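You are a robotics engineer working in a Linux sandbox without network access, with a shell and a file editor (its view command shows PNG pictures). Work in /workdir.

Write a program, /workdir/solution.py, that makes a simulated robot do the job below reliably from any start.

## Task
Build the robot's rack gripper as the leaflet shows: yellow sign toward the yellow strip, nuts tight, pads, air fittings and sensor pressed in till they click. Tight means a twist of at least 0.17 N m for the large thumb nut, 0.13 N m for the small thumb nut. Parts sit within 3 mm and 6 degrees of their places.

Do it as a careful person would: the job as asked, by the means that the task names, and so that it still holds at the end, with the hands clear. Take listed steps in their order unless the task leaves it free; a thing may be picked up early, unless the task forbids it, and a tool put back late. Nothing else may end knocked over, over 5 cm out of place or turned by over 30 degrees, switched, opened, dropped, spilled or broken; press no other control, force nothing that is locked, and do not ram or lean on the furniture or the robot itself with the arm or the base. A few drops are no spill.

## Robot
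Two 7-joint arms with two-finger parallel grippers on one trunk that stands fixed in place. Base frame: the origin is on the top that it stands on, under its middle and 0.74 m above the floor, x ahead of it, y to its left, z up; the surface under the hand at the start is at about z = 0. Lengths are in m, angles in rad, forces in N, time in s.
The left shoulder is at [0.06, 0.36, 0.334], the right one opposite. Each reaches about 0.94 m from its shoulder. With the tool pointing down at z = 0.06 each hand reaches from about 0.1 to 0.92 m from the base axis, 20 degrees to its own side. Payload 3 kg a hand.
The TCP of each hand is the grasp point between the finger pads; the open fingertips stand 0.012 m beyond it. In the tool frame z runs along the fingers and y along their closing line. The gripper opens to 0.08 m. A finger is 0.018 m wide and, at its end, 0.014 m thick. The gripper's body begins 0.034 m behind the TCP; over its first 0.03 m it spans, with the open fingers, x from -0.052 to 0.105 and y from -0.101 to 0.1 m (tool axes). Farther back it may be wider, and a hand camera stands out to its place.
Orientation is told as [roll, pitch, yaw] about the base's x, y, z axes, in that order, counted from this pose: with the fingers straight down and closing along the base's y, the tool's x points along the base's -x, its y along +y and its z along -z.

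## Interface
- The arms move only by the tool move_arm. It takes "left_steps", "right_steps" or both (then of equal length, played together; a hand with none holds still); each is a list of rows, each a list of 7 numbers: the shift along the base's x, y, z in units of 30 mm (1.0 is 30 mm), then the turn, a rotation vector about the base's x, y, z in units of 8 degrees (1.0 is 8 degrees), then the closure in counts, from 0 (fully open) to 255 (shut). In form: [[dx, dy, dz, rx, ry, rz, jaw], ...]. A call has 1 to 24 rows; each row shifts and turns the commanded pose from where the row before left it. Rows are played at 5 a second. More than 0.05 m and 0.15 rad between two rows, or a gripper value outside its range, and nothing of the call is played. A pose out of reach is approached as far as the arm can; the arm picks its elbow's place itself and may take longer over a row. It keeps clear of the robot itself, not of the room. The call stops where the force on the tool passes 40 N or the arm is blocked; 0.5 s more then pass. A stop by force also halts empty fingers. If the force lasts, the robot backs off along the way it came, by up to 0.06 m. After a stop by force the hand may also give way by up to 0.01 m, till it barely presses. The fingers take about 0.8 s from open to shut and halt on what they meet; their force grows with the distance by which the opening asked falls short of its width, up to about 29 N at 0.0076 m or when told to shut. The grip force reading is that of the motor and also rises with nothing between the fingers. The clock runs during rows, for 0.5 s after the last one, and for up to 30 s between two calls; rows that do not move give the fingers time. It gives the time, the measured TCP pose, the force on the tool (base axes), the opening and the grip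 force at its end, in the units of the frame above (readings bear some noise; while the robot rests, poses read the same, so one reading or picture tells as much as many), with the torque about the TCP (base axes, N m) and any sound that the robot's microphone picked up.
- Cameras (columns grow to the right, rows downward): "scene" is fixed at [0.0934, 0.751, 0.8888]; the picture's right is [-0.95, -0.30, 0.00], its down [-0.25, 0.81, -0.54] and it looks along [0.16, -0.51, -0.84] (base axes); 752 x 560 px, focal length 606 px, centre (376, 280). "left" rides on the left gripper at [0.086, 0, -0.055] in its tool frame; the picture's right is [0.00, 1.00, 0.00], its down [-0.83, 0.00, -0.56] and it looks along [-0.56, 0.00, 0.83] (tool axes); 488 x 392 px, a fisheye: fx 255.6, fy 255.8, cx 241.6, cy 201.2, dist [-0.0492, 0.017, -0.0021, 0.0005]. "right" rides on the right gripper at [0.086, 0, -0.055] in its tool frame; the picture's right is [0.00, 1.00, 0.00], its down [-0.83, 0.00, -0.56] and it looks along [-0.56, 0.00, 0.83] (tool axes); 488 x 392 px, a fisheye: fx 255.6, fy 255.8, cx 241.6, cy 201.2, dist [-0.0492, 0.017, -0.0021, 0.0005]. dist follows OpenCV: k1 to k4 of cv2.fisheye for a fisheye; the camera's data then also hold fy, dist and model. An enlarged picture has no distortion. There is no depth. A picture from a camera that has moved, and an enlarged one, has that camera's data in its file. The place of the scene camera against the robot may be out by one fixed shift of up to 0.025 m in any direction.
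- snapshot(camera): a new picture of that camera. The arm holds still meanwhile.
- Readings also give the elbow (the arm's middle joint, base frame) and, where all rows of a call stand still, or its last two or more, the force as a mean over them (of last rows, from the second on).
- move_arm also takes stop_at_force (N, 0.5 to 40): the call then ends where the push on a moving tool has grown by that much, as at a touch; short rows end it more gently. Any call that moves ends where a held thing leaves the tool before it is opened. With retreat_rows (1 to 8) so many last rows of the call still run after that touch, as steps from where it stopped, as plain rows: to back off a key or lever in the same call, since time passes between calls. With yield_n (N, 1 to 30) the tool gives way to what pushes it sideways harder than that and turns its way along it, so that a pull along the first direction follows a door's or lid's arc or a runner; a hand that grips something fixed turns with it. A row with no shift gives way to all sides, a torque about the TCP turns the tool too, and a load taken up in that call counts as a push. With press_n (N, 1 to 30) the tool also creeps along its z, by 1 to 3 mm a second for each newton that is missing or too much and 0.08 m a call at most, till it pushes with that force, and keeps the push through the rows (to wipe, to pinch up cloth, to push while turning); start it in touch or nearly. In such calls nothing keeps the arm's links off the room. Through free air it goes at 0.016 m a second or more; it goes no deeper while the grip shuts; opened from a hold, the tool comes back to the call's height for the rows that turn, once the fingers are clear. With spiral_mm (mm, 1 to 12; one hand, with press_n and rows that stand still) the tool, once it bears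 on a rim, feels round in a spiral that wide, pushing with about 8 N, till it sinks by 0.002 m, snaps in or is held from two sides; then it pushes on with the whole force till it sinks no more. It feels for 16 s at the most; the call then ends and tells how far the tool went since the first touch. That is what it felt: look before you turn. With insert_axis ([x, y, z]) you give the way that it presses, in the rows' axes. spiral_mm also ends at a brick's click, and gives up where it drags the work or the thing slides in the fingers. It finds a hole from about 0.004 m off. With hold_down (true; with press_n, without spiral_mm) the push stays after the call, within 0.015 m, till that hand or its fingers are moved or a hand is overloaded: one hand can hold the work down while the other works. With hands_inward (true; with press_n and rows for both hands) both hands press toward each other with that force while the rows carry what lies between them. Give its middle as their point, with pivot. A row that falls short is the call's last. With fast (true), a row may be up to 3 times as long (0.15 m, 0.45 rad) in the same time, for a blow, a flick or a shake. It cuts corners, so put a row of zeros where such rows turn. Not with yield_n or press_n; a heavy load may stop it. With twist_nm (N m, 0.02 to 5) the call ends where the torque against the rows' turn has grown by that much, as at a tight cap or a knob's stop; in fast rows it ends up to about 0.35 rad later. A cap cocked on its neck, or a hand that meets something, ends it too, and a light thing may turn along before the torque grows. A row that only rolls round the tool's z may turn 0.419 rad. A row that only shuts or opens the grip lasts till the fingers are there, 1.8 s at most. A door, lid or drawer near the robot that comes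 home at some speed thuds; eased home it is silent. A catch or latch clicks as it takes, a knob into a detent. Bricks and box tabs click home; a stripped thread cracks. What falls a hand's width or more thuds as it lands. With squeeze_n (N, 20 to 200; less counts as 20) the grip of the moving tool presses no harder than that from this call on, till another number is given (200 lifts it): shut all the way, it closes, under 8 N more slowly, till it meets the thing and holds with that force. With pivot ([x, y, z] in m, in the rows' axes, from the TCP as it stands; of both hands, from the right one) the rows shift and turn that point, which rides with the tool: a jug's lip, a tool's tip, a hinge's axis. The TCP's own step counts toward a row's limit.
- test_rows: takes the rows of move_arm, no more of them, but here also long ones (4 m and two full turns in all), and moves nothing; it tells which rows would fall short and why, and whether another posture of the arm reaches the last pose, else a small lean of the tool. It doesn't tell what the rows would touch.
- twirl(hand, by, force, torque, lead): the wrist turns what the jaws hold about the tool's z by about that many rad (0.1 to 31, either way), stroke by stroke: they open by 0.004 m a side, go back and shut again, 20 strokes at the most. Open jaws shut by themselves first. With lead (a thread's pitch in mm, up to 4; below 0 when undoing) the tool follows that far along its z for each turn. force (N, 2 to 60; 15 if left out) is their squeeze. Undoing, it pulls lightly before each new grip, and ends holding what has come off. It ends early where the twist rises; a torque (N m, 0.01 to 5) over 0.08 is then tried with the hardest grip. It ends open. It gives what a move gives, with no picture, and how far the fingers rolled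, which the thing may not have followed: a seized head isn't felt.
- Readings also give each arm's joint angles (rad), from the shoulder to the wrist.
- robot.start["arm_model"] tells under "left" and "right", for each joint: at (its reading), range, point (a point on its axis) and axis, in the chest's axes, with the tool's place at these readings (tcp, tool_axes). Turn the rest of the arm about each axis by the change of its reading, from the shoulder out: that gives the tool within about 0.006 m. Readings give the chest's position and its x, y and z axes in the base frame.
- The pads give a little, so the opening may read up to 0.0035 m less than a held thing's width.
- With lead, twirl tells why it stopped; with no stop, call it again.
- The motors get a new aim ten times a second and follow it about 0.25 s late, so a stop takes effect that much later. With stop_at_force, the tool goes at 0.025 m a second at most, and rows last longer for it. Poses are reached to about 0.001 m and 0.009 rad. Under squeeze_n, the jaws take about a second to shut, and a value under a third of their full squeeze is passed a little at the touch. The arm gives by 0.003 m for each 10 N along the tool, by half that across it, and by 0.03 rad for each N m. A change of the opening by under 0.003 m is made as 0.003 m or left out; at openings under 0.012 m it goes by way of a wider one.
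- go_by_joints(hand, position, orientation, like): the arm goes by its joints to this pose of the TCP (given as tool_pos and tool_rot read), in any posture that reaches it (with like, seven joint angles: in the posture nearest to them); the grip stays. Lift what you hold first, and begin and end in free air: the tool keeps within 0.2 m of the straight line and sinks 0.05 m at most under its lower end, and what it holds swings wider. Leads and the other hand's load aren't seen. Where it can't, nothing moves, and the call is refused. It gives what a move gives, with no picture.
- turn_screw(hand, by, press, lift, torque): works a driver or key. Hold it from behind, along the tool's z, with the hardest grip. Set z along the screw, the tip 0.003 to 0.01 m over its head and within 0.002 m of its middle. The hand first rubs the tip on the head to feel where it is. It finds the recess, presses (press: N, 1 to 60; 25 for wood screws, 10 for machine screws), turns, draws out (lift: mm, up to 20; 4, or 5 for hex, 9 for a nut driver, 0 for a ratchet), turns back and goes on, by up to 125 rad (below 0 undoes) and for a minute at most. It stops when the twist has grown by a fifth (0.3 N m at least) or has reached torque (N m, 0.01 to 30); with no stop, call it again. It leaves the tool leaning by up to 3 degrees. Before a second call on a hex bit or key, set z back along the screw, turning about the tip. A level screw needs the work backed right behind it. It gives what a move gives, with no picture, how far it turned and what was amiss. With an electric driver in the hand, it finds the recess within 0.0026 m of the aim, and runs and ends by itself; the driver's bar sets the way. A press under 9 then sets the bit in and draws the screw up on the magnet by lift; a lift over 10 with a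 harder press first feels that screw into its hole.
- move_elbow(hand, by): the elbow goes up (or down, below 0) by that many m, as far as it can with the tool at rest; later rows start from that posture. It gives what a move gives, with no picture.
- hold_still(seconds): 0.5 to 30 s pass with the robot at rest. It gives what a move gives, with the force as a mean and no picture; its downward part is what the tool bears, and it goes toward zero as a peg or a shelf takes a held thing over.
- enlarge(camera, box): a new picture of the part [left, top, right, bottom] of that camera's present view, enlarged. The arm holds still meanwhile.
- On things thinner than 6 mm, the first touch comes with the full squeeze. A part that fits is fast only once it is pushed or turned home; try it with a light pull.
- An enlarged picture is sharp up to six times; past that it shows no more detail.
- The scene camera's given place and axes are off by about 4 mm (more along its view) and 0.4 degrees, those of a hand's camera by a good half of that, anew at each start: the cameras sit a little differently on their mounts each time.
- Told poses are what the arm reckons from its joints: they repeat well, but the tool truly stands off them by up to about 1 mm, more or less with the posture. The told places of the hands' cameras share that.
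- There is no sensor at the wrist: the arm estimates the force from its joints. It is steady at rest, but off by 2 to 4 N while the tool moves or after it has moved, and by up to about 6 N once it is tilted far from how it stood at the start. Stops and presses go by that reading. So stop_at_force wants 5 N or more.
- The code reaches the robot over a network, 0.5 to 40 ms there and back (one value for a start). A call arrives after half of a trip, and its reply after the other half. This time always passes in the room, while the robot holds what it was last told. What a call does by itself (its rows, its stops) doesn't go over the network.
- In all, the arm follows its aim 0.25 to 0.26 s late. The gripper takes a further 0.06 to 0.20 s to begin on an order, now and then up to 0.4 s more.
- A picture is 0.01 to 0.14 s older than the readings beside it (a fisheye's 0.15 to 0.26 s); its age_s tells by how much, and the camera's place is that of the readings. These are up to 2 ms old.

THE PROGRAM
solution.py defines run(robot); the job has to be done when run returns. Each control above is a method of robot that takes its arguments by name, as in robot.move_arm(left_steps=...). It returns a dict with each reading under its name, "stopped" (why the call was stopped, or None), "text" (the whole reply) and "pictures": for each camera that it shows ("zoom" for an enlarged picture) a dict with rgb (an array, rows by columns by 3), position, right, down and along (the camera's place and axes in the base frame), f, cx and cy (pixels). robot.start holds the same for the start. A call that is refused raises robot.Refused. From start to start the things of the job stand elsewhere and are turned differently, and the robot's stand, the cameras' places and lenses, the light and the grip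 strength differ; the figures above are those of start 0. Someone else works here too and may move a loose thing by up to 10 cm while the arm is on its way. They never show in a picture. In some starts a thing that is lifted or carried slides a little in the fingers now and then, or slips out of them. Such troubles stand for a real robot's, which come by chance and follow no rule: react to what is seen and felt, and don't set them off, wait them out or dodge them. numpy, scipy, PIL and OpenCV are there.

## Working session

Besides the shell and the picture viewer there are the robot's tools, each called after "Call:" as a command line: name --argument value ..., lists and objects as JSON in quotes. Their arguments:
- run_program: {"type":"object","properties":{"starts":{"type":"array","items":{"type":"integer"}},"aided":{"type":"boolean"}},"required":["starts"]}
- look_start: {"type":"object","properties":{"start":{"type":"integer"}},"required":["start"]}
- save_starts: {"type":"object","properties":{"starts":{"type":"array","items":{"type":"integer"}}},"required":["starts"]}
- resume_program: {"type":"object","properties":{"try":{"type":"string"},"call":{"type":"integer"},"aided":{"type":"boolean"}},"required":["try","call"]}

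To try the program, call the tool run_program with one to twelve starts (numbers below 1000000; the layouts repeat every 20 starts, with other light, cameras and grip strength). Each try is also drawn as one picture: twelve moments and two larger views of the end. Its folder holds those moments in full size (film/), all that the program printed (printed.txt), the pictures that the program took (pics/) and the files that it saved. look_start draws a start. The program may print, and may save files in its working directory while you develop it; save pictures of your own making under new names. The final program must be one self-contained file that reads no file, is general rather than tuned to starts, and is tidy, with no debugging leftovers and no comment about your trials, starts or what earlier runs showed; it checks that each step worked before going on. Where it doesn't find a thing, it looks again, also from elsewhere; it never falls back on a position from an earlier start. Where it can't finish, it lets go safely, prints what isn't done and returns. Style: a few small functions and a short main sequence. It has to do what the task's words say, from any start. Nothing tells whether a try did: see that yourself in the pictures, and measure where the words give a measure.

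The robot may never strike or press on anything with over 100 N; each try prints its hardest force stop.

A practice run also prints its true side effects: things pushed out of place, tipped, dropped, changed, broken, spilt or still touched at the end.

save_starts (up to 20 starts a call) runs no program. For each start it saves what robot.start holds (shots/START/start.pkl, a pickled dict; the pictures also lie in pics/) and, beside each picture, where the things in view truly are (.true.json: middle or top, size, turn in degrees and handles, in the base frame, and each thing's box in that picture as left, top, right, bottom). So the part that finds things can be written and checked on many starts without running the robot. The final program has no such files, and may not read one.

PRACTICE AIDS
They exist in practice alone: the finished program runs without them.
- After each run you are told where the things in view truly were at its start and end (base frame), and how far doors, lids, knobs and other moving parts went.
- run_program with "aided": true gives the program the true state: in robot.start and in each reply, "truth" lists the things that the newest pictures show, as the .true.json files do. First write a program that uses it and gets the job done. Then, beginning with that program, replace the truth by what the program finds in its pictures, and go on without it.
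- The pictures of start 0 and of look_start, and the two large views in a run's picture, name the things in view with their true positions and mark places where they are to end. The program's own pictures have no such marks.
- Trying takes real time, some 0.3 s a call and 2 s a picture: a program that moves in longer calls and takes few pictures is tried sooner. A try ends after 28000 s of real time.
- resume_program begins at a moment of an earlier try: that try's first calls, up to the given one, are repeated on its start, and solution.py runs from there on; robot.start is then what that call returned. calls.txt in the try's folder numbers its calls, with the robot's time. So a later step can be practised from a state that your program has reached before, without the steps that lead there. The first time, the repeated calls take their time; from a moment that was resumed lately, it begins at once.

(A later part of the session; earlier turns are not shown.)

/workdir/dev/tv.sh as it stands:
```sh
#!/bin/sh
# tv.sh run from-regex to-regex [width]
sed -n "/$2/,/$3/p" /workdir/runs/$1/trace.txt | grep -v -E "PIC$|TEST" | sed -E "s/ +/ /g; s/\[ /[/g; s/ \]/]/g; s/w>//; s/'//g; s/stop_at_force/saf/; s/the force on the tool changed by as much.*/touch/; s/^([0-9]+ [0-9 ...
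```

Call:
run_program --starts '[0,1,2,3,7,9,12,13]' --aided true

```text
start 0: the program ran to its end; ended at 4129 s after 1904 calls; force stops 7, the hardest at 45 N; side effects: none; picture: runs/024_start0/film.png
truly, at the start (base frame, m): tool plate middle [0.38, 0.195, 0.026], turned -83.0 degrees; adapter plate middle [0.4, 0.431, 0.022], turned -107.0 degrees; gripper body middle [0.299, 0.533, 0.041], turned -117.0 degrees; gripper finger middle [0.386, 0.027, 0.035], turned 116.0 degrees; gripper finger middle [0.406, -0.03, 0.035], turned -159.0 degrees; large thumb nut middle [0.223, -0.042, 0.009], turned 169.0 degrees; small thumb nut middle [0.29, -0.175, 0.008], turned 178.0 degrees; finger pad middle [0.389, -0.106, 0.018], turned -30.0 degrees; large thumb nut middle [0.216, 0.004, 0.009], turned 10.0 degrees; small thumb nut middle [0.22, -0.176, 0.008], turned -134.0 degrees; finger pad middle [0.435, -0.144, 0.018], turned 179.0 degrees; green air fitting middle [0.421, -0.226, 0.007], turned 132.0 degrees; red air fitting middle [0.334, -0.112, 0.018], turned 168.0 degrees; rack sensor middle [0.444, -0.1, 0.043], turned -90.0 degrees; gripper leaflet middle [0.643, 0.116, 0.133], turned -91.0 degrees; finger parts board middle [0.352, -0.04, 0.012], turned -90.0 degrees
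truly, at the end (base frame, m): tool plate middle [0.375, 0.197, 0.026], turned -86.0 degrees; adapter plate middle [0.377, 0.196, 0.028], turned 94.0 degrees; gripper body middle [0.378, 0.196, 0.061], turned -86.0 degrees; gripper finger middle [0.413, 0.198, 0.095], turned -86.0 degrees; gripper finger middle [0.344, 0.193, 0.095], turned 95.0 degrees; finger pad middle [0.389, -0.106, 0.018], turned -30.0 degrees; small thumb nut middle [0.358, -0.341, 0.008], turned -77.0 degrees; finger pad middle [0.435, -0.144, 0.018], turned 179.0 degrees; green air fitting middle [0.421, 0.246, 0.043], turned -56.0 degrees; red air fitting middle [0.428, 0.154, 0.043], turned -78.0 degrees; rack sensor middle [0.334, 0.147, 0.053], turned 90.0 degrees
Mishap: the gripper finger doesn't sit in the hand as it should.
Mishap: the small thumb nut isn't where it should be.
Mishap: there is no room for the hand as the small thumb nut now sits in it.
Mishap: there is no room for the hand as the small thumb nut now sits in it.
Mishap: there is no room for the hand as the small thumb nut now sits in it.
Mishap: the small thumb nut doesn't go onto its seat.
Mishap: the small thumb nut slipped out of the hand.
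Mishap: the small thumb nut slipped out of the hand.
Mishap: the right hand gets no good look at [0.2 0.4 0. ].
The rack gripper isn't finished, as the right hand gets no good look at [0.2 0.4 0. ]. Still to be fitted: small thumb nut, finger pad.

start 1: the program ran to its end; ended at 945 s after 344 calls; force stops 0; side effects: none; picture: runs/024_start1/film.png
truly, at the start (base frame, m): tool plate middle [0.367, 0.16, 0.026], turned -86.0 degrees; adapter plate middle [0.412, 0.407, 0.022], turned -88.0 degrees; gripper body middle [0.248, 0.41, 0.041], turned -171.0 degrees; gripper finger middle [0.36, 0.014, 0.035], turned 154.0 degrees; gripper finger middle [0.399, -0.085, 0.035], turned -14.0 degrees; large thumb nut middle [0.189, -0.007, 0.009], turned -84.0 degrees; small thumb nut middle [0.314, -0.131, 0.019], turned -115.0 degrees; finger pad middle [0.398, -0.171, 0.018], turned -146.0 degrees; large thumb nut middle [0.298, 0.034, 0.009], turned 159.0 degrees; small thumb nut middle [0.202, -0.179, 0.008], turned -140.0 degrees; finger pad middle [0.431, 0.017, 0.018], turned 112.0 degrees; green air fitting middle [0.526, -0.186, 0.007], turned -21.0 degrees; red air fitting middle [0.422, -0.216, 0.007], turned -106.0 degrees; rack sensor middle [0.444, -0.15, 0.043], turned -90.0 degrees; gripper leaflet middle [0.652, 0.151, 0.133], turned -89.0 degrees; gripper body board middle [0.342, 0.405, 0.009], turned -88.0 degrees
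truly, at the end (base frame, m): tool plate middle [0.367, 0.16, 0.026], turned -86.0 degrees; adapter plate middle [0.412, 0.407, 0.022], turned -88.0 degrees; gripper body middle [0.248, 0.41, 0.041], turned -171.0 degrees; gripper finger middle [0.36, 0.014, 0.035], turned 154.0 degrees; gripper finger middle [0.501, -0.34, 0.024], turned -180.0 degrees; large thumb nut middle [0.189, -0.007, 0.009], turned -84.0 degrees; small thumb nut middle [0.314, -0.131, 0.019], turned -115.0 degrees; finger pad middle [0.398, -0.171, 0.018], turned -146.0 degrees; large thumb nut middle [0.298, 0.034, 0.009], turned 159.0 degrees; small thumb nut middle [0.202, -0.179, 0.008], turned -140.0 degrees; finger pad middle [0.581, 0.479, 0.007], turned 150.0 degrees; green air fitting middle [0.526, -0.186, 0.007], turned -21.0 degrees; red air fitting middle [0.419, -0.059, 0.018], turned 20.0 degrees; rack sensor middle [0.444, -0.15, 0.043], turned -90.0 degrees; teal scrub top middle [0.484, 0.729, 0.041], its own corners (two of the hem, then the upper outer ends) [[0.37, 0.736, 0.002], [0.501, 0.754, 0.001], [0.384, 0.628, 0.006], [0.413, 0.799, 0.001]], the middle of its top edge [0.617, 0.702, 0.003], 13% lying open
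Mishap: the red air fitting isn't where it should be.
Mishap: the red air fitting slipped out of the hand.
Mishap: no grip is found for the red air fitting.
Mishap: no grip is found for the red air fitting.
Mishap: no grip is found for the red air fitting.
Mishap: no grip is found for the red air fitting.
Mishap: no grip is found for the red air fitting.
Mishap: no grip is found for the red air fitting.
The rack gripper isn't finished, as no grip is found for the red air fitting. Still to be fitted: adapter plate, gripper body, red air fitting, green air fitting, rack sensor, large thumb nut, small thumb nut, gripper finger, finger pad.

start 2: the program ran to its end; ended at 4210 s after 1728 calls; force stops 1, the hardest at 40 N; side effects: none; picture: runs/024_start2/film.png
truly, at the start (base frame, m): tool plate middle [0.307, 0.194, 0.026], turned -83.0 degrees; adapter plate middle [0.435, 0.474, 0.022], turned -77.0 degrees; gripper body middle [0.312, 0.503, 0.041], turned -159.0 degrees; gripper finger middle [0.397, -0.038, 0.035], turned -171.0 degrees; gripper finger middle [0.512, 0.036, 0.01], turned -148.0 degrees; large thumb nut middle [0.32, -0.051, 0.02], turned 167.0 degrees; small thumb nut middle [0.196, -0.066, 0.008], turned 66.0 degrees; finger pad middle [0.443, -0.16, 0.013], turned 33.0 degrees; large thumb nut middle [0.185, 0.047, 0.009], turned -75.0 degrees; small thumb nut middle [0.264, -0.196, 0.009], turned 43.0 degrees; finger pad middle [0.406, -0.098, 0.018], turned 32.0 degrees; green air fitting middle [0.363, 0.014, 0.018], turned -170.0 degrees; red air fitting middle [0.373, -0.206, 0.007], turned -89.0 degrees; rack sensor middle [0.444, -0.1, 0.043], turned -90.0 degrees; gripper leaflet middle [0.644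, 0.239, 0.133], turned -89.0 degrees; finger parts board middle [0.352, -0.04, 0.012], turned -90.0 degrees
truly, at the end (base frame, m): tool plate middle [0.307, 0.194, 0.026], turned -83.0 degrees; adapter plate middle [0.309, 0.194, 0.028], turned -83.0 degrees; gripper body middle [0.309, 0.194, 0.061], turned -83.0 degrees; gripper finger middle [0.397, -0.038, 0.035], turned -171.0 degrees; gripper finger middle [0.512, 0.036, 0.01], turned -148.0 degrees; large thumb nut middle [0.302, 0.252, 0.047], turned -161.0 degrees; small thumb nut middle [0.196, -0.066, 0.008], turned 66.0 degrees; finger pad middle [0.443, -0.16, 0.013], turned 33.0 degrees; large thumb nut middle [0.151, -0.011, 0.009], turned -83.0 degrees; small thumb nut middle [0.264, -0.196, 0.009], turned 43.0 degrees; finger pad middle [0.406, -0.098, 0.018], turned 32.0 degrees; green air fitting middle [0.351, 0.246, 0.043], turned -76.0 degrees; rack sensor middle [0.269, 0.143, 0.053], turned 51.0 degrees
Mishap: the gripper body isn't where it should be.
Mishap: the large thumb nut isn't where it should be.
Mishap: there is no room for the hand as the large thumb nut now sits in it.
Mishap: the large thumb nut doesn't go onto its seat.
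Mishap: the large thumb nut isn't where it should be.
Mishap: the large thumb nut doesn't go onto its seat.
Mishap: the large thumb nut doesn't go onto its seat.
Mishap: the large thumb nut doesn't go onto its seat.
Mishap: the large thumb nut doesn't go onto its seat.
The rack gripper isn't finished, as the large thumb nut doesn't go onto its seat. Still to be fitted: large thumb nut, small thumb nut, gripper finger, finger pad.

start 3: the program ran to its end; ended at 2983 s after 1464 calls; force stops 1, the hardest at 47 N; side effects: none; picture: runs/024_start3/film.png
truly, at the start (base frame, m): tool plate middle [0.322, 0.153, 0.026], turned -90.0 degrees; adapter plate middle [0.395, 0.385, 0.022], turned -93.0 degrees; gripper body middle [0.272, 0.484, 0.041], turned 139.0 degrees; gripper finger middle [0.287, 0.052, 0.022], turned -81.0 degrees; gripper finger middle [0.395, 0.013, 0.035], turned 89.0 degrees; large thumb nut middle [0.229, 0.006, 0.02], turned -31.0 degrees; small thumb nut middle [0.216, -0.183, 0.019], turned -176.0 degrees; finger pad middle [0.392, -0.214, 0.01], turned 16.0 degrees; finger pad middle [0.311, -0.049, 0.018], turned 18.0 degrees; green air fitting middle [0.294, -0.127, 0.018], turned 139.0 degrees; red air fitting middle [0.36, -0.062, 0.018], turned -64.0 degrees; rack sensor middle [0.404, -0.144, 0.043], turned -89.0 degrees; gripper leaflet middle [0.577, 0.117, 0.133], turned -94.0 degrees; finger parts board middle [0.311, -0.085, 0.012], turned -89.0 degrees
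truly, at the end (base frame, m): tool plate middle [0.321, 0.153, 0.026], turned -90.0 degrees; adapter plate middle [0.324, 0.154, 0.028], turned 89.0 degrees; gripper body middle [0.324, 0.154, 0.061], turned -90.0 degrees; gripper finger middle [0.359, 0.154, 0.095], turned -91.0 degrees; gripper finger middle [0.289, 0.154, 0.095], turned 90.0 degrees; large thumb nut middle [0.324, 0.211, 0.047], turned -17.0 degrees; small thumb nut middle [0.304, 0.154, 0.089], turned 147.0 degrees; finger pad middle [0.392, -0.214, 0.01], turned 16.0 degrees; large thumb nut middle [0.324, 0.095, 0.047], turned -41.0 degrees; finger pad middle [0.311, -0.049, 0.018], turned 18.0 degrees; green air fitting middle [0.371, 0.199, 0.043], turned -87.0 degrees; red air fitting middle [0.371, 0.107, 0.043], turned 18.0 degrees; rack sensor middle [0.277, 0.107, 0.053], turned 84.0 degrees; teal scrub top middle [0.434, 0.729, 0.041], its own corners (two of the hem, then the upper outer ends) [[0.32, 0.736, 0.002], [0.451, 0.754, 0.001], [0.334, 0.628, 0.006], [0.363, 0.799, 0.001]], the middle of its top edge [0.567, 0.702, 0.003], 13% lying open
Mishap: the tool plate isn't where it should be.
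Mishap: the tool plate isn't where it should be.
Mishap: the small thumb nut isn't where it should be.
Mishap: there is no room for the hand as the small thumb nut now sits in it.
Mishap: the small thumb nut isn't where it should be.
Mishap: the left hand gets no good look at [ 0.1 -0.2  0. ].
Mishap: the left hand gets no good look at [ 0.1 -0.2  0. ].
Mishap: the left hand gets no good look at [ 0.1 -0.2  0. ].
Mishap: the left hand gets no good look at [ 0.1 -0.2  0. ].
Mishap: the left hand gets no good look at [ 0.1 -0.2  0. ].
The rack gripper isn't finished, as the left hand gets no good look at [ 0.1 -0.2  0. ]. Still to be fitted: small thumb nut, finger pad.

start 7: the simulator could not run this start; take another

start 9: the simulator could not run this start; take another

start 12: the simulator could not run this start; take another

start 13: the program ran to its end; ended at 3804 s after 1546 calls; force stops 6, the hardest at 47 N; side effects: none; picture: runs/024_start13/film.png
truly, at the start (base frame, m): tool plate middle [0.359, 0.209, 0.026], turned -85.0 degrees; adapter plate middle [0.448, 0.464, 0.022], turned -86.0 degrees; gripper body middle [0.299, 0.469, 0.041], turned -71.0 degrees; gripper finger middle [0.407, -0.137, 0.035], turned -90.0 degrees; gripper finger middle [0.411, -0.006, 0.035], turned 152.0 degrees; large thumb nut middle [0.261, 0.05, 0.02], turned -172.0 degrees; small thumb nut middle [0.251, -0.108, 0.019], turned 87.0 degrees; finger pad middle [0.329, -0.126, 0.018], turned 14.0 degrees; large thumb nut middle [0.244, 0.005, 0.02], turned -30.0 degrees; small thumb nut middle [0.212, -0.091, 0.008], turned -48.0 degrees; finger pad middle [0.414, 0.059, 0.018], turned -41.0 degrees; green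 air fitting middle [0.476, -0.153, 0.007], turned -60.0 degrees; red air fitting middle [0.326, -0.189, 0.007], turned -74.0 degrees; rack sensor middle [0.444, -0.1, 0.043], turned -90.0 degrees; gripper leaflet middle [0.634, 0.269, 0.133], turned -85.0 degrees; finger parts board middle [0.352, -0.04, 0.012], turned -90.0 degrees
truly, at the end (base frame, m): tool plate middle [0.359, 0.208, 0.026], turned -85.0 degrees; adapter plate middle [0.362, 0.209, 0.028], turned 95.0 degrees; gripper body middle [0.362, 0.209, 0.061], turned -85.0 degrees; gripper finger middle [0.407, -0.137, 0.035], turned -90.0 degrees; gripper finger middle [0.411, -0.006, 0.035], turned 152.0 degrees; large thumb nut middle [0.311, -0.018, 0.02], turned -180.0 degrees; small thumb nut middle [0.251, -0.108, 0.019], turned 87.0 degrees; finger pad middle [0.329, -0.126, 0.018], turned 14.0 degrees; large thumb nut middle [0.356, 0.266, 0.047], turned -173.0 degrees; small thumb nut middle [0.212, -0.091, 0.008], turned -48.0 degrees; finger pad middle [0.414, 0.059, 0.018], turned -41.0 degrees; green air fitting middle [0.404, 0.259, 0.043], turned -80.0 degrees; red air fitting middle [0.412, 0.167, 0.043], turned 126.0 degrees; rack sensor middle [0.319, 0.159, 0.053], turned -139.0 degrees
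Mishap: the large thumb nut isn't where it should be.
Mishap: the large thumb nut isn't where it should be.
Mishap: the large thumb nut doesn't go onto its seat.
Mishap: the large thumb nut doesn't go onto its seat.
Mishap: the large thumb nut doesn't go onto its seat.
Mishap: there is no room for the hand as the large thumb nut now sits in it.
Mishap: the large thumb nut doesn't go onto its seat.
Mishap: the large thumb nut doesn't go onto its seat.
The rack gripper isn't finished, as the large thumb nut doesn't go onto its seat. Still to be fitted: large thumb nut, small thumb nut, gripper finger, finger pad.
```

```bash
cd /workdir; ls runs | tail -9; for s in 0 1 2 3 13; do echo "--- $s"; head -1 runs/024_start$s/trace.txt; grep -E "^####" runs/024_start$s/trace.txt | cut -c1-130 | tail -2; done; ls runs/024_start7 runs/024_start9 2>&1 | head -20
```

```text
023_start3
024_start0
024_start1
024_start12
024_start13
024_start2
024_start3
024_start7
024_start9
--- 0
vm 2 ['4080368', '2623172', '2903140']
#### fasten small thumb nut rss 753 wall 6101
#### recover Missing('the small thumb nut slipped out of the hand') rss 753 wall 6120
--- 1
vm 2 ['4080368', '3300604', '3556748']
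#### recover Trouble('no grip is found for the red air fitting') rss 673 wall 1838
#### fasten red air fitting rss 673 wall 1850
--- 2
vm 2 ['4080368', '3172820', '3440284']
#### recover Trouble("the large thumb nut doesn't go onto its seat") rss 790 wall 5938
#### fasten large thumb nut rss 790 wall 6194
--- 3
vm 2 ['4080368', '2536452', '2816512']
#### recover Trouble('the left hand gets no good look at [ 0.1 -0.2  0. ]') rss 778 wall 4965
#### recover Trouble('the left hand gets no good look at [ 0.1 -0.2  0. ]') rss 833 wall 5083
--- 13
vm 2 ['4080368', '3282944', '3539988']
#### recover Trouble("the large thumb nut doesn't go onto its seat") rss 721 wall 5507
#### fasten large thumb nut rss 721 wall 5819
runs/024_start7:
pics
printed.txt
solution.py
trace.txt

runs/024_start9:
pics
printed.txt
solution.py
trace.txt
```

```bash
cd /workdir && dev/tv.sh 024_start1 "#### fasten red" "no grip" 200 | head -70
```

```text
#### fasten red air fitting rss 650 wall 1345
172 525s travel>follomove l 24 [354.4 619.5 400.] y47 t[0 0] F [-0.8 -0.1 0.6] Tz 0.02 gap 80.0 q[-0.2 -0.6 -0.5 2.4 -0.3 1.3 0.3] 
173 527s travel>follomove l 7 [249.7 679.5 420.6] y45 t[0 0] F [-0.4 -0.1 -0.4] Tz 0.06 gap 80.0 q[-0.3 -0.7 -0.6 2.4 -0.4 1.4 0.1] 
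== next_move cpu 4.4 red air fitting right cost 3.03 w35/45 pick [421.7 -218. 14.6] y75 t[0 1] place [497.7 -336. 13.5] y-60 t[0 -5]
176 529s grip>stay r 1 [250.8 -679.6 419.1] y-45 t[0 0] F [-0.1 0.2 -2.2] Tz -0.01 gap 45.1 
178 534s travel>follomove r 23 [421.9 -218.4 44.3] y75 t[0 0] F [-0.9 -0.3 -1.2] Tz 0.11 gap 45.1 q[1. 0.3 -0.5 2.7 0.7 0.2 -1.4] 
 check_place v49 red air fitting d [0. 0. 0.] [0. 0. 0.] z 7.6 0.13 true[-63.7 -42.8 -0.5] tilt92
#### recover Missing("the red air fitting isnt where it should be") rss 650 wall 1384
180 536s lift>move l 4 [250. 679.5 420.4] y45 t[0 0] F [-1.1 0. -0.4] Tz 0.03 gap 80.0 
181 537s grip>stay l 1 [250. 679.5 420.4] y45 t[0 0] F [-1.2 0. -0.5] Tz 0.02 gap 40.0 
182 539s lift>move r 4 [421.8 -218.5 44.4] y75 t[0 0] F [-0.7 -0.4 -1.4] Tz 0.11 gap 45.1 
183 540s grip>stay r 1 [421.8 -218.4 44.3] y75 t[0 1] F [0.3 0. -2.6] Tz 0.1 gap 40.0 
185 544s look_round>follomove r 13 [458.1 -195.8 152.] y27 t[0 34] F [1.5 1.2 -1.6] Tz 0.06 gap 40.0 
188 549s look_round>follomove r 19 [410.2 -172.6 150.3] y-73 t[0 0] F [0.7 -0.4 -0.8] Tz 0.09 gap 40.0 
191 555s look_round>follomove r 23 [405.9 -254.2 150.] y67 t[0 0] F [-0.4 -0.6 -2.4] Tz 0.13 gap 40.0 
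194 561s look_round>follomove r 23 [461.4 -194.3 149.5] y-153 t[0 0] F [-1.9 0.1 -2.2] Tz 0.1 gap 40.0 
== recognise cpu 9.6 
196 574s unwind>move r 8 [461.3 -194.1 360.2] y-153 t[0 0] F [-0.1 1.7 -1.6] Tz 0.07 gap 40.0 
197 578s overvieuse>unwind r go_by_joints {position: [0.5013742722430988, -0.27241447210699543, 0.4141], orientation: [0, 0, 0.19611137675890022], like: [0.19611137675890022, 0.02251, -0.00297, 2.1275
199 581s follow>move r 10 [441.1 -249.5 326.9] y-0 t[0 34] F [2.2 1.3 -2.5] Tz 0.28 gap 40.0 q[0.2 -0.1 0. 2.1 0.1 1.7 0.2] 
202 585s follow>move r 14 [440.5 100.1 327.4] y-0 t[0 34] F [0.3 0.3 -1.4] Tz 0.11 gap 40.0 q[0.5 0.4 0.3 1.5 0.3 1.7 0.8] 
205 588s follow>move r 7 [392.3 99.9 408.7] y0 t[0 11] F [1.5 1.7 -1.8] Tz 0.05 gap 40.0 q[0.6 0.1 0.3 1.7 0.1 1.4 0.9] 
208 594s travel>follomove r 24 [280.4 -667.1 419.9] y-43 t[0 1] F [2.1 0.3 -0.4] Tz 0.05 gap 40.0 q[-0.2 -0.7 -0.5 2.4 -0.3 1.4 0.1] 
209 595s travel>follomove r 4 [250.7 -680.6 420.6] y-45 t[0 0] F [2.2 1.8 -1.5] Tz -0.16 gap 40.0 q[-0.3 -0.7 -0.6 2.4 -0.4 1.4 0.1] 
211 599s follow>move l 12 [440.3 450.1 327.] y-0 t[0 34] F [0.5 -0.3 -0.5] Tz 0.08 gap 40.0 q[0.2 -0.1 -0.4 2.2 -0.1 1.7 -0.1] 
214 634s look_round>follomove l 24 [499.5 15.8 208.7] y-166 t[0 34] F [-0.7 0. 0.6] Tz 0.05 gap 40.0 
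215 638s look_round>follomove l 15 [345.2 -217.1 150.8] y111 t[0 34] F [-1.7 0.3 3.1] Tz 0.01 gap 40.0 
218 641s look_round>follomove l 9 [374.5 -295.4 150.7] y111 t[0 0] F [-1. -1.1 -0.4] Tz -0.06 gap 40.0 
221 647s look_round>follomove l 23 [373.4 -214.2 150.5] y-109 t[0 0] F [-0.4 -1.1 0.9] Tz -0.11 gap 40.0 
224 653s look_round>follomove l 23 [321.6 -277.9 150.5] y31 t[0 0] F [-0.4 0. 0.5] Tz -0.03 gap 40.0 
== recognise cpu 10.1 red air fitting [359.3 -255.4 7.6] tilt92 true[-0.3 -1.6 -0.6] tilt92
== survey cpu 38.0 lacks []
#### fasten red air fitting rss 673 wall 1528
== next_move cpu 2.0 red air fitting left cost 2.94 w35/51 pick [359.2 -255. 16.1] y-130 t[2 -2] place [339.6 -299.4 15.4] y120 t[0 5]
228 667s grip>stay l 1 [321.6 -277.9 150.5] y31 t[0 0] F [-0.4 0. 0.5] Tz -0.03 gap 51.1 
230 673s travel>follomove l 24 [359.2 -255.3 109.1] y-130 t[2 -2] F [-0.1 -1.7 1.3] Tz -0.03 gap 51.1 q[0.7 0.7 0.4 1.7 -0.4 0.8 -0.9] 
231 675s travel>follomove l 5 [359.5 -255.2 45.7] y-130 t[2 -2] F [-1.4 -0.9 0.5] Tz 0.0 gap 51.1 q[0.8 0.8 0.4 1.7 -0.4 0.7 -0.9] 
 check_place v62 red air fitting d [-0. -0.2 0.1] [0.3 0.3 -0.7] z 8.3 0.88 true[-0.3 -1.4 -0.7] tilt92
233 678s come_down>move l 11 {saf: 12} [359. -254.9 16.] y-130 t[2 -2] F [0. -1.4 1.1] Tz 0.21 gap 51.1 
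234 680s grip>stay l 1 [359.3 -255. 15.8] y-130 t[2 -2] F [0.3 -1. 0.3] Tz 0.08 gap 34.3 
235 682s lift>move l 6 [359.8 -254.9 46.4] y-130 t[2 -2] F [0.3 -0.9 -1.4] Tz -0.25 gap 34.3 
 check_hold v63 red air fitting d [-0.2 -0.4 0.7] [0. 0.8 0.2] z 39.3 0.93 0.93 0.93 0.93 0.55 0.54 0.66 true[-0.5 -1.2 -1.] tilt91
238 687s travel>follomove l 19 [340.2 -300.3 39.3] y120 t[1 6] F [-0.4 0.5 0.3] Tz -0.03 gap 34.3 q[0.6 1. 0.7 1.5 -0.8 0.8 -2.6] 
 check_hold v64 red air fitting d [-0.2 0. 0.3] [0.6 0.3 0.] z 31.8 0.84 0.84 0.49 0.83 0.61 0.55 0.82 true[0.4 -0.4 -0.8] tilt91
240 690s set_down>move l 5 [340.6 -299.8 23.5] y119 t[1 6] F [-1.4 0.2 0.2] Tz 0.06 gap 34.3 
241 693s lower>move l 11 {saf: 9} [340.7 -299.7 15.1] y120 t[1 6] F [-1.5 0.7 3.8] Tz 0.01 gap 34.3 
242 694s grip>stay l 1 [340.7 -299.7 15.] y120 t[1 6] F [-1.2 -0.3 -0.1] Tz 0.02 gap 51.3 
243 696s lift>move l 6 [340.2 -299.4 42.4] y120 t[1 6] F [-1. -0.4 0.4] Tz 0.03 gap 51.3 
245 703s travel>follomove l 24 [500.5 260.2 354.8] y-112 t[0 3] F [-0.5 -0.3 -0.1] Tz -0.11 gap 51.3 q[-0.3 -0.4 0.5 2.4 0.1 1.1 -1.8] 
246 709s travel>follomove l 24 [250.2 679.4 420.3] y45 t[0 0] F [0.1 -1.7 -0.4] Tz -0.01 gap 51.3 q[-1.2 -0.6 0.1 2.4 0.1 1.3 -0.3] 
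247 710s travel>follomove l 1 [250.3 679.4 420.3] y45 t[0 0] F [0. -1.7 -0.4] Tz -0.02 gap 51.3 q[-1.2 -0.6 0.1 2.4 0.1 1.3 -0.3] 
== next_move cpu 1.3 red air fitting right cost 1.94 w13/29 pick [347.5 -295.7 15.7] y30 t[0 45] place [426.4 112.5 51.7] y139 t[0 -45]
250 712s grip>stay r 1 [250.6 -680.3 420.6] y-45 t[0 0] F [0.3 1.3 -3.1] Tz -0.16 gap 29.0 
252 716s travel>follomove r 19 [346.9 -295.6 45.6] y30 t[0 45] F [0.8 -0.3 -2.4] Tz 0.06 gap 29.0 q[0.4 0.4 -0.1 2.5 -0.1 1.1 -0.1] 
 check_place v65 red air fitting d [-0.6 1.4 0.] [0.4 -0.9 1.] z 6.6 0.88 true[0.6 -1.4 0.1] tilt91
254 720s come_down>move r 11 {saf: 12} [347.3 -294.1 15.6] y31 t[0 44] F [0.5 -0.6 -3.4] Tz 0.06 gap 29.0 
255 721s grip>stay r 1 [347.3 -294.1 15.5] y31 t[0 44] F [0.6 -0.4 -3.5] Tz 0.07 gap 12.0 
256 723s lift>move r 6 [347. -294.6 45.8] y31 t[0 44] F [-2. 2.1 -4.] Tz 0.45 gap 12.0 
 check_hold v66 red air fitting d [-0.4 0.3 0.] [0.4 -0.6 -0.5] z 36.7 0.88 0.57 0.35 0.88 0.89 0.87 0.88 true[0.2 -1. -0.2] tilt91
259 line_up>travel>follomove move_arm REFUSED the red air fitting slipped out of the hand {right_steps: [[0.0, 0.0, 1.2366666666666668, -4.838819897736726e-16, 1.3177984640615302e-15, -2.3767425334377
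#### recover Missing(the red air fitting slipped out of the hand) rss 673 wall 1605
260 729s lift>move l 4 [250.3 679.5 420.3] y45 t[0 0] F [0. -1.7 -0.4] Tz 0.01 gap 51.3 
261 730s grip>stay l 1 [250.2 679.5 420.2] y45 t[0 0] F [0. -1.6 -0.4] Tz 0.02 gap 40.3 
262 732s lift>move r 6 [442.8 -43.7 149.6] y104 t[1 -15] F [0.8 0.8 -2.6] Tz -0.02 gap 0.0 
263 734s grip>stay r 1 [442.8 -43.7 149.5] y104 t[1 -15] F [0.9 0.9 -2.6] Tz -0.02 gap 40.0 
265 738s look_round>follomove r 15 [469.9 -12.4 168.7] y45 t[0 34] F [0.6 1.1 -3.] Tz 0.0 gap 40.0 
268 743s look_round>follomove r 19 [417.4 -5.1 167.3] y-55 t[0 0] F [1.3 0.4 -1.2] Tz 0.13 gap 40.0 
271 750s look_round>follomove r 23 [437.6 -85.4 166.7] y85 t[0 0] F [0.4 1.4 0.4] Tz -0.03 gap 40.0 
274 755s look_round>follomove r 23 [472.6 -10.1 167.4] y-135 t[0 0] F [-0.3 2.2 -2.6] Tz -0.1 gap 40.0 
== recognise cpu 15.9 red air fitting [417.5 -58.3 17.7] tilt93 true[1.5 -0.7 0.3] tilt92
```

```bash
cd /workdir && grep -E "^####" runs/024_start13/trace.txt | cut -c1-110; awk '/#### fasten large/{n++} n==2' runs/024_start13/trace.txt > /tmp/x.txt; mkdir -p runs/tmp; cp /tmp/x.txt runs/tmp/trace.txt; dev/tv.sh tmp "####" "ZZZ" 175 | head -60
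```

```text
#### fasten red air fitting rss 643 wall 1287
#### fasten green air fitting rss 643 wall 1423
#### fasten rack sensor rss 643 wall 1538
#### fasten adapter plate rss 643 wall 1587
#### fasten gripper body rss 643 wall 1654
#### fasten large thumb nut rss 643 wall 1726
#### recover Missing("the large thumb nut isn't where it should be") rss 643 wall 1755
#### fasten large thumb nut rss 643 wall 1932
#### recover Missing("the large thumb nut isn't where it should be") rss 643 wall 2310
#### fasten large thumb nut rss 687 wall 2554
#### recover Trouble("the large thumb nut doesn't go onto its seat") rss 687 wall 2848
#### fasten large thumb nut rss 694 wall 3201
#### recover Trouble("the large thumb nut doesn't go onto its seat") rss 694 wall 3547
#### fasten large thumb nut rss 694 wall 3923
#### recover Trouble("the large thumb nut doesn't go onto its seat") rss 694 wall 4238
#### fasten large thumb nut rss 710 wall 4665
#### recover Trouble('there is no room for the hand as the large thumb nut now sits in it') rss 710 wall 4815
#### fasten large thumb nut rss 721 wall 5201
#### recover Trouble("the large thumb nut doesn't go onto its seat") rss 721 wall 5507
#### fasten large thumb nut rss 721 wall 5819
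#### fasten large thumb nut rss 643 wall 1932
384 925s travel>follomove l 24 [406.6 542.6 388.3] y43 t[0 0] F [-0.5 0.2 -1.3] Tz 0.11 gap 39.9 q[-0.5 -0.5 -0. 2.4 -0. 1.2 0.3] 
385 928s travel>follomove l 9 [249.5 679.2 418.8] y45 t[0 0] F [-0.6 1.2 -0.5] Tz 0.41 gap 39.9 q[-0.6 -0.6 -0.3 2.4 -0.2 1.3 -0.1] 
== next_move cpu 7.5 large thumb nut right cost 0.32 w24/40 pick [244.1 5.3 25.9] y-143 t[0 0] place [356.8 266.6 53.8] y125 t[0 0]
388 930s grip>stay r 1 [249.7 -679. 421.] y-45 t[0 0] F [-0.3 -0.4 0.1] Tz -0.25 gap 40.3 
390 935s travel>follomove r 24 [441.5 -263.3 233.5] y112 t[0 0] F [0.1 0.2 -0.3] Tz -0.09 gap 40.3 q[0.8 -0.4 -0.6 2.7 -0.3 0.8 -1.5] 
391 940s travel>follomove r 21 [244.9 4.9 54.7] y-144 t[0 -1] F [1. 0. 0.4] Tz -0.08 gap 40.3 q[1.4 0.3 -0.3 2.7 0.3 0.2 -2.9] 
 check_place v91 large thumb nut d [0.3 -0.2 0.] [0.5 -0.3 -0.3] z 10.5 0.85 true[-0.4 -0.1 0.5] tilt0
393 943s come_down>move r 11 {saf: 12} [243.8 4.5 26.4] y-144 t[0 0] F [0.6 0.6 0.1] Tz -0.03 gap 40.3 
394 945s settle>move r 4 [244.4 5. 26.4] y-143 t[-1 1] F [-0.4 0.5 0.] Tz 0.0 gap 40.3 
395 946s grip>stay r 1 [244.4 5. 26.3] y-143 t[-1 1] F [-0.5 0.4 -0.1] Tz 0.0 gap 21.7 
396 948s lift>move r 6 [244.4 5.4 55.9] y-144 t[-1 0] F [0.3 1.7 -1.6] Tz -0.07 gap 21.7 
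 check_hold v92 large thumb nut d [-0.1 -0.2 -0.2] [-0.2 0. -0.1] z 39.9 0.94 0.94 0.94 0.74 0.27 0.31 0.43 true[-0.3 -0.2 0.1] tilt0
399 953s travel>follomove r 18 [357.4 266.4 116.3] y125 t[0 0] F [0.6 1. 0.6] Tz -0.21 gap 21.7 q[1.6 0.8 -0.5 1.6 0.5 0.9 -1.3] 
 check_work v93 work d [0.3 -0.3 0.] [0. 0. 0.] z 0.0 0.84 true[-0. -0.2 0.5] tilt0
401 957s line_up>move r 7 [357.4 265.9 75.7] y125 t[0 0] F [0. 0.6 0.3] Tz -0.09 gap 21.7 
 check_hold v94 large thumb nut d [0.7 0.1 -0.4] [0.1 0.2 -0.] z 60.0 0.89 0.89 0.33 0.58 0.77 0.36 0.89 true[-0.7 -0.5 -0.] tilt0
 check_work v94 work d [0.2 -0.1 0.] [0. 0. -0.1] z 0.0 0.88 true[-0.2 -0.2 0.5] tilt0
403 960s line_up>move r 4 [357.6 265.4 69.3] y125 t[-1 1] F [-1.3 0.3 0.6] Tz -0.04 gap 21.7 
 check_hold v95 large thumb nut d [0.5 0.1 -0.4] [0. 0.2 -0.1] z 53.6 0.86 0.86 0.31 0.57 0.74 0.35 0.86 true[-0.7 -0.1 0.4] tilt0
 check_work v95 work d [-0.1 -0.1 0.] [0. 0. 0.] z 0.0 0.88 true[-0.1 -0.1 0.5] tilt0
405 964s settle>move r 4 [357.6 265.4 69.3] y125 t[-1 1] F [-0.4 0. 0.7] Tz 0.0 gap 21.7 
406 965s settle>move r 4 [357.7 265.6 67.6] y125 t[-1 0] F [-0.4 0.2 0.5] Tz -0.04 gap 21.7 
407 967s settle>move r 4 [357.6 265.5 68.9] y125 t[-1 0] F [-0.2 -0.2 0.8] Tz -0.08 gap 21.7 
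408 968s settle>move r 4 [357.5 265.6 68.8] y125 t[-1 1] F [0. 0.5 0.8] Tz -0.07 gap 21.7 
409 971s lower>move r 11 {saf: 9} [356.9 266.3 59.2] y125 t[-1 0] F [0.3 0.7 1.] Tz 0.16 gap 21.7 STOP touch
410 972s grip>stay r 1 [356.9 266.2 59.2] y125 t[-1 0] F [0.4 0.3 0.6] Tz 0.14 gap 38.8 
411 974s lift>move r 6 [357.3 265.8 89.3] y125 t[-1 0] F [-0.4 0.3 0.] Tz -0.14 gap 38.8 
 check_place v96 large thumb nut d [0.1 0. -0.6] [-0.2 -0.1 0.1] z 44.2 0.93 true[-0.3 -0.2 -0.2] tilt0
== stroke_arc cpu 0.5 0.9 right [357.3 266.1 57.3] y135 t[0 0] .. [357.3 266.1 57.3] y55 t[0 0]
415 976s grip>stay r 1 [357.3 265.8 89.2] y125 t[-1 0] F [-0.3 0.3 0.] Tz -0.14 gap 29.6 
417 978s travel>follomove r 5 [357.1 266.4 84.9] y134 t[0 0] F [0.1 0.3 0.] Tz 0.0 gap 29.6 q[1.5 0.8 -0.4 1.6 0.4 0.8 -1.5] 
 check_place v97 large thumb nut d [0.2 0.2 -0.2] [-0.1 -0.2 -0.] z 44.0 0.93 true[-0.4 -0.3 -0.] tilt0
419 981s come_down>move r 10 {saf: 12} [357.9 266.6 57.7] y135 t[0 0] F [0.2 0. 0.2] Tz 0.06 gap 29.6 
420 982s _stroke>stroke r 1 [357.9 266.6 57.8] y135 t[0 0] F [0.2 -0.2 0.3] Tz 0.07 gap 29.6 
421 983s grip>stay r 1 [357.1 265.9 57.4] y135 t[0 0] F [-1.9 -2.7 0.5] Tz 0.01 gap 22.4 
422 985s _stroke>stroke r 4 [356.3 265.9 57.3] y55 t[0 0] F [-3. -2.7 1.9] Tz -0.23 gap 22.4 
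423 987s grip>stay r 1 [356.3 265.9 57.2] y55 t[0 0] F [0.1 -0.2 0.6] Tz -0.2 gap 29.6 
== stroke cpu 0.0 twist -0.03
424 988s _stroke>stroke r 4 [357.6 266.9 57.6] y135 t[0 0] F [-0.1 0.1 0.7] Tz -0.07 gap 29.6 
425 989s grip>stay r 1 [356.7 266.3 56.9] y135 t[0 0] F [-2.2 -1.1 0.7] Tz -0.01 gap 21.7 
426 991s _stroke>stroke r 4 [356.5 266.2 56.7] y54 t[0 0] F [-3.7 -0.9 0.2] Tz -0.02 gap 21.7 
427 993s grip>stay r 1 [356.5 266.2 56.7] y54 t[0 0] F [-0.4 0.9 0.2] Tz 0.0 gap 29.6 
== stroke cpu 0.0 twist -0.02
428 994s _stroke>stroke r 4 [357.1 266.6 57.7] y135 t[0 0] F [0.8 -0.2 0.] Tz -0.01 gap 29.6 
429 995s grip>stay r 1 [357. 266.2 57.3] y135 t[0 0] F [-1.3 -1.4 0.5] Tz 0.0 gap 22.4 
430 997s _stroke>stroke r 4 [356.5 266.1 57.1] y55 t[0 0] F [-4.4 -2.6 1.9] Tz 0.04 gap 22.4 
431 999s grip>stay r 1 [356.5 266.1 57.1] y55 t[0 0] F [-0.7 0.3 1.] Tz 0.04 gap 29.6 
== stroke cpu 0.0 twist 0.00
432 1000s _stroke>stroke r 4 [357.4 267.2 57.7] y135 t[0 0] F [-0.5 0.1 -0.2] Tz -0.06 gap 29.6 
433 1002s grip>stay r 1 [357. 266.2 57.2] y134 t[0 0] F [-1.4 -2. 1.2] Tz -0.04 gap 23.2 
434 1003s _stroke>stroke r 4 [356.4 266.1 56.9] y54 t[0 0] F [-3. -2.7 2.6] Tz -0.12 gap 23.2 
435 1005s grip>stay r 1 [356.4 266.1 56.8] y54 t[0 0] F [0.4 -0.3 1.8] Tz -0.11 gap 29.3 
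== stroke cpu 0.0 twist -0.01
436 1006s _stroke>stroke r 4 [357. 267. 57.5] y135 t[0 0] F [0.2 -0.2 0.3] Tz 0.03 gap 29.3 
437 1008s grip>stay r 1 [356.8 266.4 57.4] y135 t[0 0] F [-1.5 -1.5 1.7] Tz 0.01 gap 23.2 
438 1009s _stroke>stroke r 4 [356.6 266.3 57.1] y55 t[0 0] F [-3.4 -2. 0.6] Tz -0.03 gap 23.2 
439 1011s grip>stay r 1 [356.6 266.3 57.1] y55 t[0 0] F [0. 0.8 -0.4] Tz -0.01 gap 29.3 
== stroke cpu 0.0 twist -0.02
440 1013s _stroke>stroke r 4 [357.3 266.4 57.6] y135 t[0 0] F [-1.5 -1.3 0.3] Tz -0.11 gap 29.3 
```

```bash
cd /workdir && awk '/#### fasten large/{n++} n==2' runs/024_start13/trace.txt | grep -E "^(==|####|EXTRA|   check_place)" | sed -E 's/ +/ /g' | cut -c1-120 | sed -e 's/== stroke cpu 0.0 twist//' | tr '\n' '|' | sed 's/| check/\n check/g; s/|==/\n==/g; s/|###/\n###/g' | head -40; echo; awk '/#### fasten large/{n++} n==3' runs/024_start13/trace.txt > runs/tmp/trace.txt; dev/tv.sh tmp "####" "ZZZ" 165 | head -56
```

```text
#### fasten large thumb nut rss 643 wall 1932
== next_move cpu 7.5 large thumb nut right cost 0.32 w24/40 pick [244.1 5.3 25.9] y-143 t[0 0] place [356.8 266.6 53.8] 
 check_place v91 large thumb nut d [ 0.3 -0.2 0. ] [ 0.5 -0.3 -0.3] z 10.5 0.85 true[-0.4 -0.1 0.5] tilt0
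 check_place v96 large thumb nut d [ 0.1 0. -0.6] [-0.2 -0.1 0.1] z 44.2 0.93 true[-0.3 -0.2 -0.2] tilt0
== stroke_arc cpu 0.5 0.9 right [357.3 266.1 57.3] y135 t[0 0] .. [357.3 266.1 57.3] y55 t[0 0]
 check_place v97 large thumb nut d [ 0.2 0.2 -0.2] [-0.1 -0.2 -0. ] z 44.0 0.93 true[-0.4 -0.3 -0. ] tilt0| -0.03| -0.02| 0.00| -0.01| -0.02| -0.04| -0.12| -0.02| -0.02| 0.04
 check_place v98 large thumb nut d [-0.1 0.1 -1.1] [-0. -0. -0.] z 42.9 0.43 true[-0.3 -0.4 -0.9] tilt0| -0.10| 0.04| 0.06| 0.03| -0.02| -0.03| -0.04| -0.02| 0.02| 0.00
 check_place v99 large thumb nut d [-0.2 0.1 0.5] [ 0. -0. 0.] z 43.4 0.44 true[-1.1 -0.5 -3.4] tilt0| -0.10| -0.04| 0.04| 0.00| 0.09| -0.01| -0.02| 0.23| 0.30
 check_place v100 large thumb nut d [0. 0. 0.] [0. 0. 0.] z 43.4 0.38 true[-1.1 -0.5 -5.4] tilt0
#### recover Missing("the large thumb nut isn't where it should be") rss 643 wall 2310
== recognise cpu 0.4 
== recognise cpu 10.8 
== recognise cpu 6.9 large thumb nut [311.5 -17.3 20.3] tilt1 true[-0.5 -0.7 -0.3] tilt0
== recognise cpu 13.3 
== survey cpu 67.0 lacks ['large thumb nut']|
#### fasten large thumb nut rss 687 wall 2554
613 1361s travel>follomove l 23 [250. 680. 420.2] y45 t[0 0] F [-0.2 0.4 0.8] Tz 0.22 gap 39.9 q[-0.8 -0.6 -0.2 2.4 -0.1 1.3 -0.1] 
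== next_move cpu 3.5 large thumb nut right cost 0.32 w24/40 pick [311.5 -17.4 26.8] y-51 t[0 1] place [356.6 266.8 53.8] y125 t[0 0]
616 1362s grip>stay r 1 [249.3 -679.3 420.] y-45 t[0 0] F [-0.1 1.3 0.2] Tz -0.13 gap 40.3 
618 1368s travel>follomove r 24 [311.8 -17.8 110.7] y-51 t[0 1] F [0.1 0.7 0.8] Tz -0.08 gap 40.3 q[0.3 0.1 0.6 2.6 -0.2 0.4 1.9] 
619 1370s travel>follomove r 5 [312.4 -18.1 57.6] y-51 t[0 1] F [-1.6 1.9 0.2] Tz -0.05 gap 40.3 q[0.5 0.3 0.3 2.6 -0.3 0.3 2.1] 
 check_place v121 large thumb nut d [-0.7 0.4 -0.1] [0.3 -0.1 0.4] z 11.2 0.82 true[0.2 -1. -0.2] tilt0
621 1373s come_down>move r 11 {saf: 12} [310.5 -16.5 26.] y-51 t[0 1] F [0.1 0.6 1.] Tz -0.06 gap 40.3 
622 1375s settle>move r 4 [310.8 -17.5 27.] y-51 t[0 1] F [0.7 1.1 0.2] Tz -0.13 gap 40.3 
623 1376s grip>stay r 1 [310.7 -17.5 26.9] y-51 t[1 1] F [0.5 0.5 0.1] Tz -0.14 gap 22.8 
624 1378s lift>move r 6 [310.7 -17.8 57.3] y-51 t[1 1] F [-1.6 1. 1.2] Tz -0.28 gap 22.8 
 check_hold v122 large thumb nut d [0.5 -0.1 -0.5] [-0.2 -0.4 -0.2] z 41.1 0.93 0.93 0.93 0.76 0.76 0.37 0.93 true[0.1 -0.4 -0.1] tilt0
627 1384s travel>follomove r 24 [355. 203.8 119.9] y87 t[0 1] F [-0.8 0.7 -0.6] Tz -0.09 gap 22.8 q[0.7 0.6 0.5 1.9 -0.4 0.8 -0.2] 
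628 1387s travel>follomove r 10 [357.3 267.5 116.6] y125 t[0 0] F [0.4 0.8 1.2] Tz -0.18 gap 22.8 q[0.7 0.8 0.5 1.6 -0.5 0.9 -0.8] 
 check_work v123 work d [0.4 -0.4 -0.] [0. 0. 0.1] z 0.0 0.83 true[-1. -0.3 0.5] tilt0
630 1390s line_up>move r 7 [356.8 266.2 75.3] y125 t[0 0] F [-0.3 1.5 1.5] Tz -0.16 gap 22.8 
 check_hold v124 large thumb nut d [0.7 -0.1 -0.4] [-0.2 0. -0.1] z 59.5 0.85 0.85 0.33 0.58 0.73 0.42 0.85 true[-0.4 -0.1 0.5] tilt0
 check_work v124 work d [0.1 -0.3 0.] [0. 0. -0.1] z 0.0 0.81 true[-1.2 -0. 0.5] tilt0
632 1394s line_up>move r 4 [357. 266.3 71.6] y125 t[0 0] F [0.1 0.1 4.3] Tz -0.15 gap 22.8 
 check_hold v125 large thumb nut d [0.8 0.1 -0.3] [-0.4 0. -0.1] z 55.8 0.85 0.85 0.38 0.56 0.36 0.52 0.85 true[-0.7 -0.4 0.2] tilt0
 check_work v125 work d [0.2 0.1 -0.] [0. 0. 0.1] z 0.0 0.82 true[-1.3 -0.2 0.5] tilt0
634 1397s settle>move r 4 [357.6 266.9 71.7] y125 t[0 0] F [-3.3 -0.8 11.5] Tz -0.19 gap 22.8 
635 1399s settle>move r 4 [357.6 266.9 71.7] y125 t[0 0] F [-2.7 -1. 16.1] Tz -0.18 gap 22.8 
636 1400s settle>move r 4 [357.5 267. 71.7] y125 t[0 0] F [-1.7 1.5 18.9] Tz -0.15 gap 22.8 
637 1402s settle>move r 4 [357.6 267.2 71.2] y125 t[0 0] F [-2.8 -2.3 23.2] Tz -0.29 gap 22.8 
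638 1404s lower>move r 12 {saf: 9} [357.1 265.6 68.8] y125 t[0 0] F [-1. -0.2 1.1] Tz -0.04 gap 22.4 STOP touch
639 1405s lower>move r 11 {saf: 9} [357.2 265.2 68.9] y125 t[1 0] F [-1.4 1. 1.2] Tz -0.05 gap 22.4 STOP touch
640 1422s slide_on>stay r 3 {press_n: 8, spiral_mm: 4, insert_axis: [0, 0, -1]} [354.2 266.9 69.] y127 t[0 0] F [2.3 -2.9 10.1] Tz -0.03 gap 22.4 the right tool went
641 1424s lower>move r 11 {saf: 9} [352.9 267. 69.] y125 t[0 0] F [-0.3 0.5 1.1] Tz 0.03 gap 22.4 STOP touch
642 1426s lower>move r 11 {saf: 9} [353.1 266.9 69.] y125 t[0 0] F [0.5 0.5 1.2] Tz 0.01 gap 22.4 STOP touch
643 1427s put_on>move r 4 [352.4 266.5 73.] y125 t[0 0] F [-0.1 1.1 -0.1] Tz 0.01 gap 22.4 
645 1430s travel>follomove r 5 [357.5 265.9 117.1] y125 t[0 0] F [-0.6 0.6 -0.3] Tz -0.1 gap 22.4 q[0.7 0.8 0.5 1.6 -0.5 0.9 -0.8] 
 check_work v126 work d [-0.3 0.3 0.] [0. 0. 0.] z 0.0 0.82 true[-1.1 -0.4 0.5] tilt0
647 1433s line_up>move r 7 [357.2 266.7 75.3] y125 t[0 0] F [-0.8 0.6 1.4] Tz -0.2 gap 22.4 
 check_hold v127 large thumb nut d [0.4 0.3 2.3] [-0.3 -0.1 -0.1] z 62.2 0.4 0.87 0.87 0.57 0.41 0.4 0.49 true[-0.6 0. -0.2] tilt0
 check_work v127 work d [0.1 -0. 0.] [0. 0. -0.] z 0.0 0.8 true[-1.2 -0.4 0.5] tilt0
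649 1437s line_up>move r 4 [357.2 266.9 68.7] y125 t[0 -1] F [-1.5 -0.3 3.4] Tz -0.12 gap 22.4 
 check_hold v128 large thumb nut d [0.6 0.2 -0.2] [-0.2 0.1 -0.1] z 55.9 0.84 0.84 0.35 0.57 0.69 0.52 0.84 true[-0.7 -0.2 0.1] tilt0
 check_work v128 work d [-0. -0.1 0.] [0. 0. 0.] z 0.0 0.82 true[-1.1 -0.3 0.5] tilt0
651 1440s settle>move r 4 [357.3 266.8 68.8] y125 t[0 -1] F [-0.6 1.4 7.2] Tz -0.13 gap 22.4 
652 1441s settle>move r 4 [357.3 266.9 68.7] y125 t[0 -1] F [-2.5 0.9 12.9] Tz -0.12 gap 22.4 
653 1443s settle>move r 4 [357.4 266.9 68.7] y125 t[0 -1] F [-3.8 -2.1 18.9] Tz -0.13 gap 22.4 
654 1444s settle>move r 4 [357.5 266.9 68.7] y125 t[0 -1] F [-3.1 -0.9 23.8] Tz -0.1 gap 22.4 
655 1446s lower>move r 12 {saf: 9} [357.6 265.7 68.7] y125 t[0 -1] F [-0.9 0.1 1.] Tz 0.0 gap 22.4 STOP touch
656 1447s lower>move r 12 {saf: 9} [357.2 265.2 68.7] y125 t[0 -1] F [-0.7 1.1 1.] Tz 0.06 gap 22.4 STOP touch
657 1465s slide_on>stay r 3 {press_n: 8, spiral_mm: 4, insert_axis: [0, 0, -1]} [356.3 266.4 68.9] y125 t[0 -1] F [-1.5 -3. 8.5] Tz -0.1 gap 22.4 the right tool went
658 1466s lower>move r 12 {saf: 9} [356.2 266.2 68.9] y125 t[0 -1] F [-1.1 1. 1.7] Tz -0.03 gap 22.4 STOP touch
659 1468s lower>move r 12 {saf: 9} [356.1 266. 68.9] y125 t[0 -1] F [-1.3 0.5 0.5] Tz -0.01 gap 22.0 STOP touch
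660 1469s put_on>move r 4 [356.3 266. 70.7] y125 t[0 -1] F [-0.7 0.8 -0.8] Tz -0.11 gap 22.0 
662 1471s travel>follomove r 4 [356.7 265.8 113.7] y125 t[0 -1] F [0.3 1.1 -0.1] Tz -0.15 gap 22.0 q[0.7 0.8 0.5 1.6 -0.5 0.9 -0.8] 
 check_work v129 work d [0.1 0.2 0.] [0. 0. 0.] z 0.0 0.82 true[-1.3 -0.5 0.5] tilt0
664 1474s line_up>move r 7 [357.4 266.4 73.7] y125 t[-1 -1] F [-0.6 1.1 -0.3] Tz 0.01 gap 22.0 
 check_hold v130 large thumb nut d [0.8 0.2 -0.5] [-0.1 -0.1 -0.1] z 60.5 0.86 0.86 0.36 0.72 0.71 0.46 0.86 true[-1.1 0.2 0.5] tilt1
 check_work v130 work d [-0. -0.3 -0.] [0. 0. -0.] z 0.0 0.81 true[-1.3 -0.3 0.5] tilt0
666 1477s line_up>move r 4 [357.8 266.2 69.1] y125 t[0 -1] F [-0.7 1.2 0.2] Tz -0.05 gap 22.0 STOP the force on the tool passed its limit at 40 N (the readings are f
 check_hold v131 large thumb nut d [0.5 0. -0.6] [-0.1 -0. -0.1] z 55.9 0.83 0.83 0.34 0.55 0.65 0.52 0.83 true[-1.2 -0.4 0.1] tilt0
```

```bash
cd /workdir && cat dev/mt.py; cd runs/024_start13 && python3 ../../dev/mt.py /tmp/a.png 3 v096.jpg v097.jpg v098.jpg v099.jpg v100.jpg v094.jpg 2>&1 | tail -1
```

```text
import sys,cv2,numpy as np
# mt.py out cols scale files...
out,cols,sc=sys.argv[1],int(sys.argv[2]),float(sys.argv[3])
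ims=[cv2.imread(f) for f in sys.argv[4:]]
ims=[cv2.resize(i,None,fx=sc,fy=sc,interpolation=cv2.INTER_AREA if sc<1 else cv2.INTER_CUBIC) for i in ims]
h=max(i.shape[0] for i in ims); w=max(i.shape[1] for i in ims)
rows=(len(ims)+cols-1)//cols
M=np.zeros((h*rows,w*cols,3),np.uint8)
for k,i in enumerate(ims):
    M[k//cols*h:k//cols*h+i.shape[0],k%cols*w:k%cols*w+i.shape[1]]=i
    cv2.putText(M,sys.argv[4+k].split('/')[-1][:-4],(k%cols*w+3,k//cols*h+14),0,0.45,(255,0,255),1)
cv2.imwrite(out,M)
ValueError: could not convert string to float: 'v096.jpg'
```

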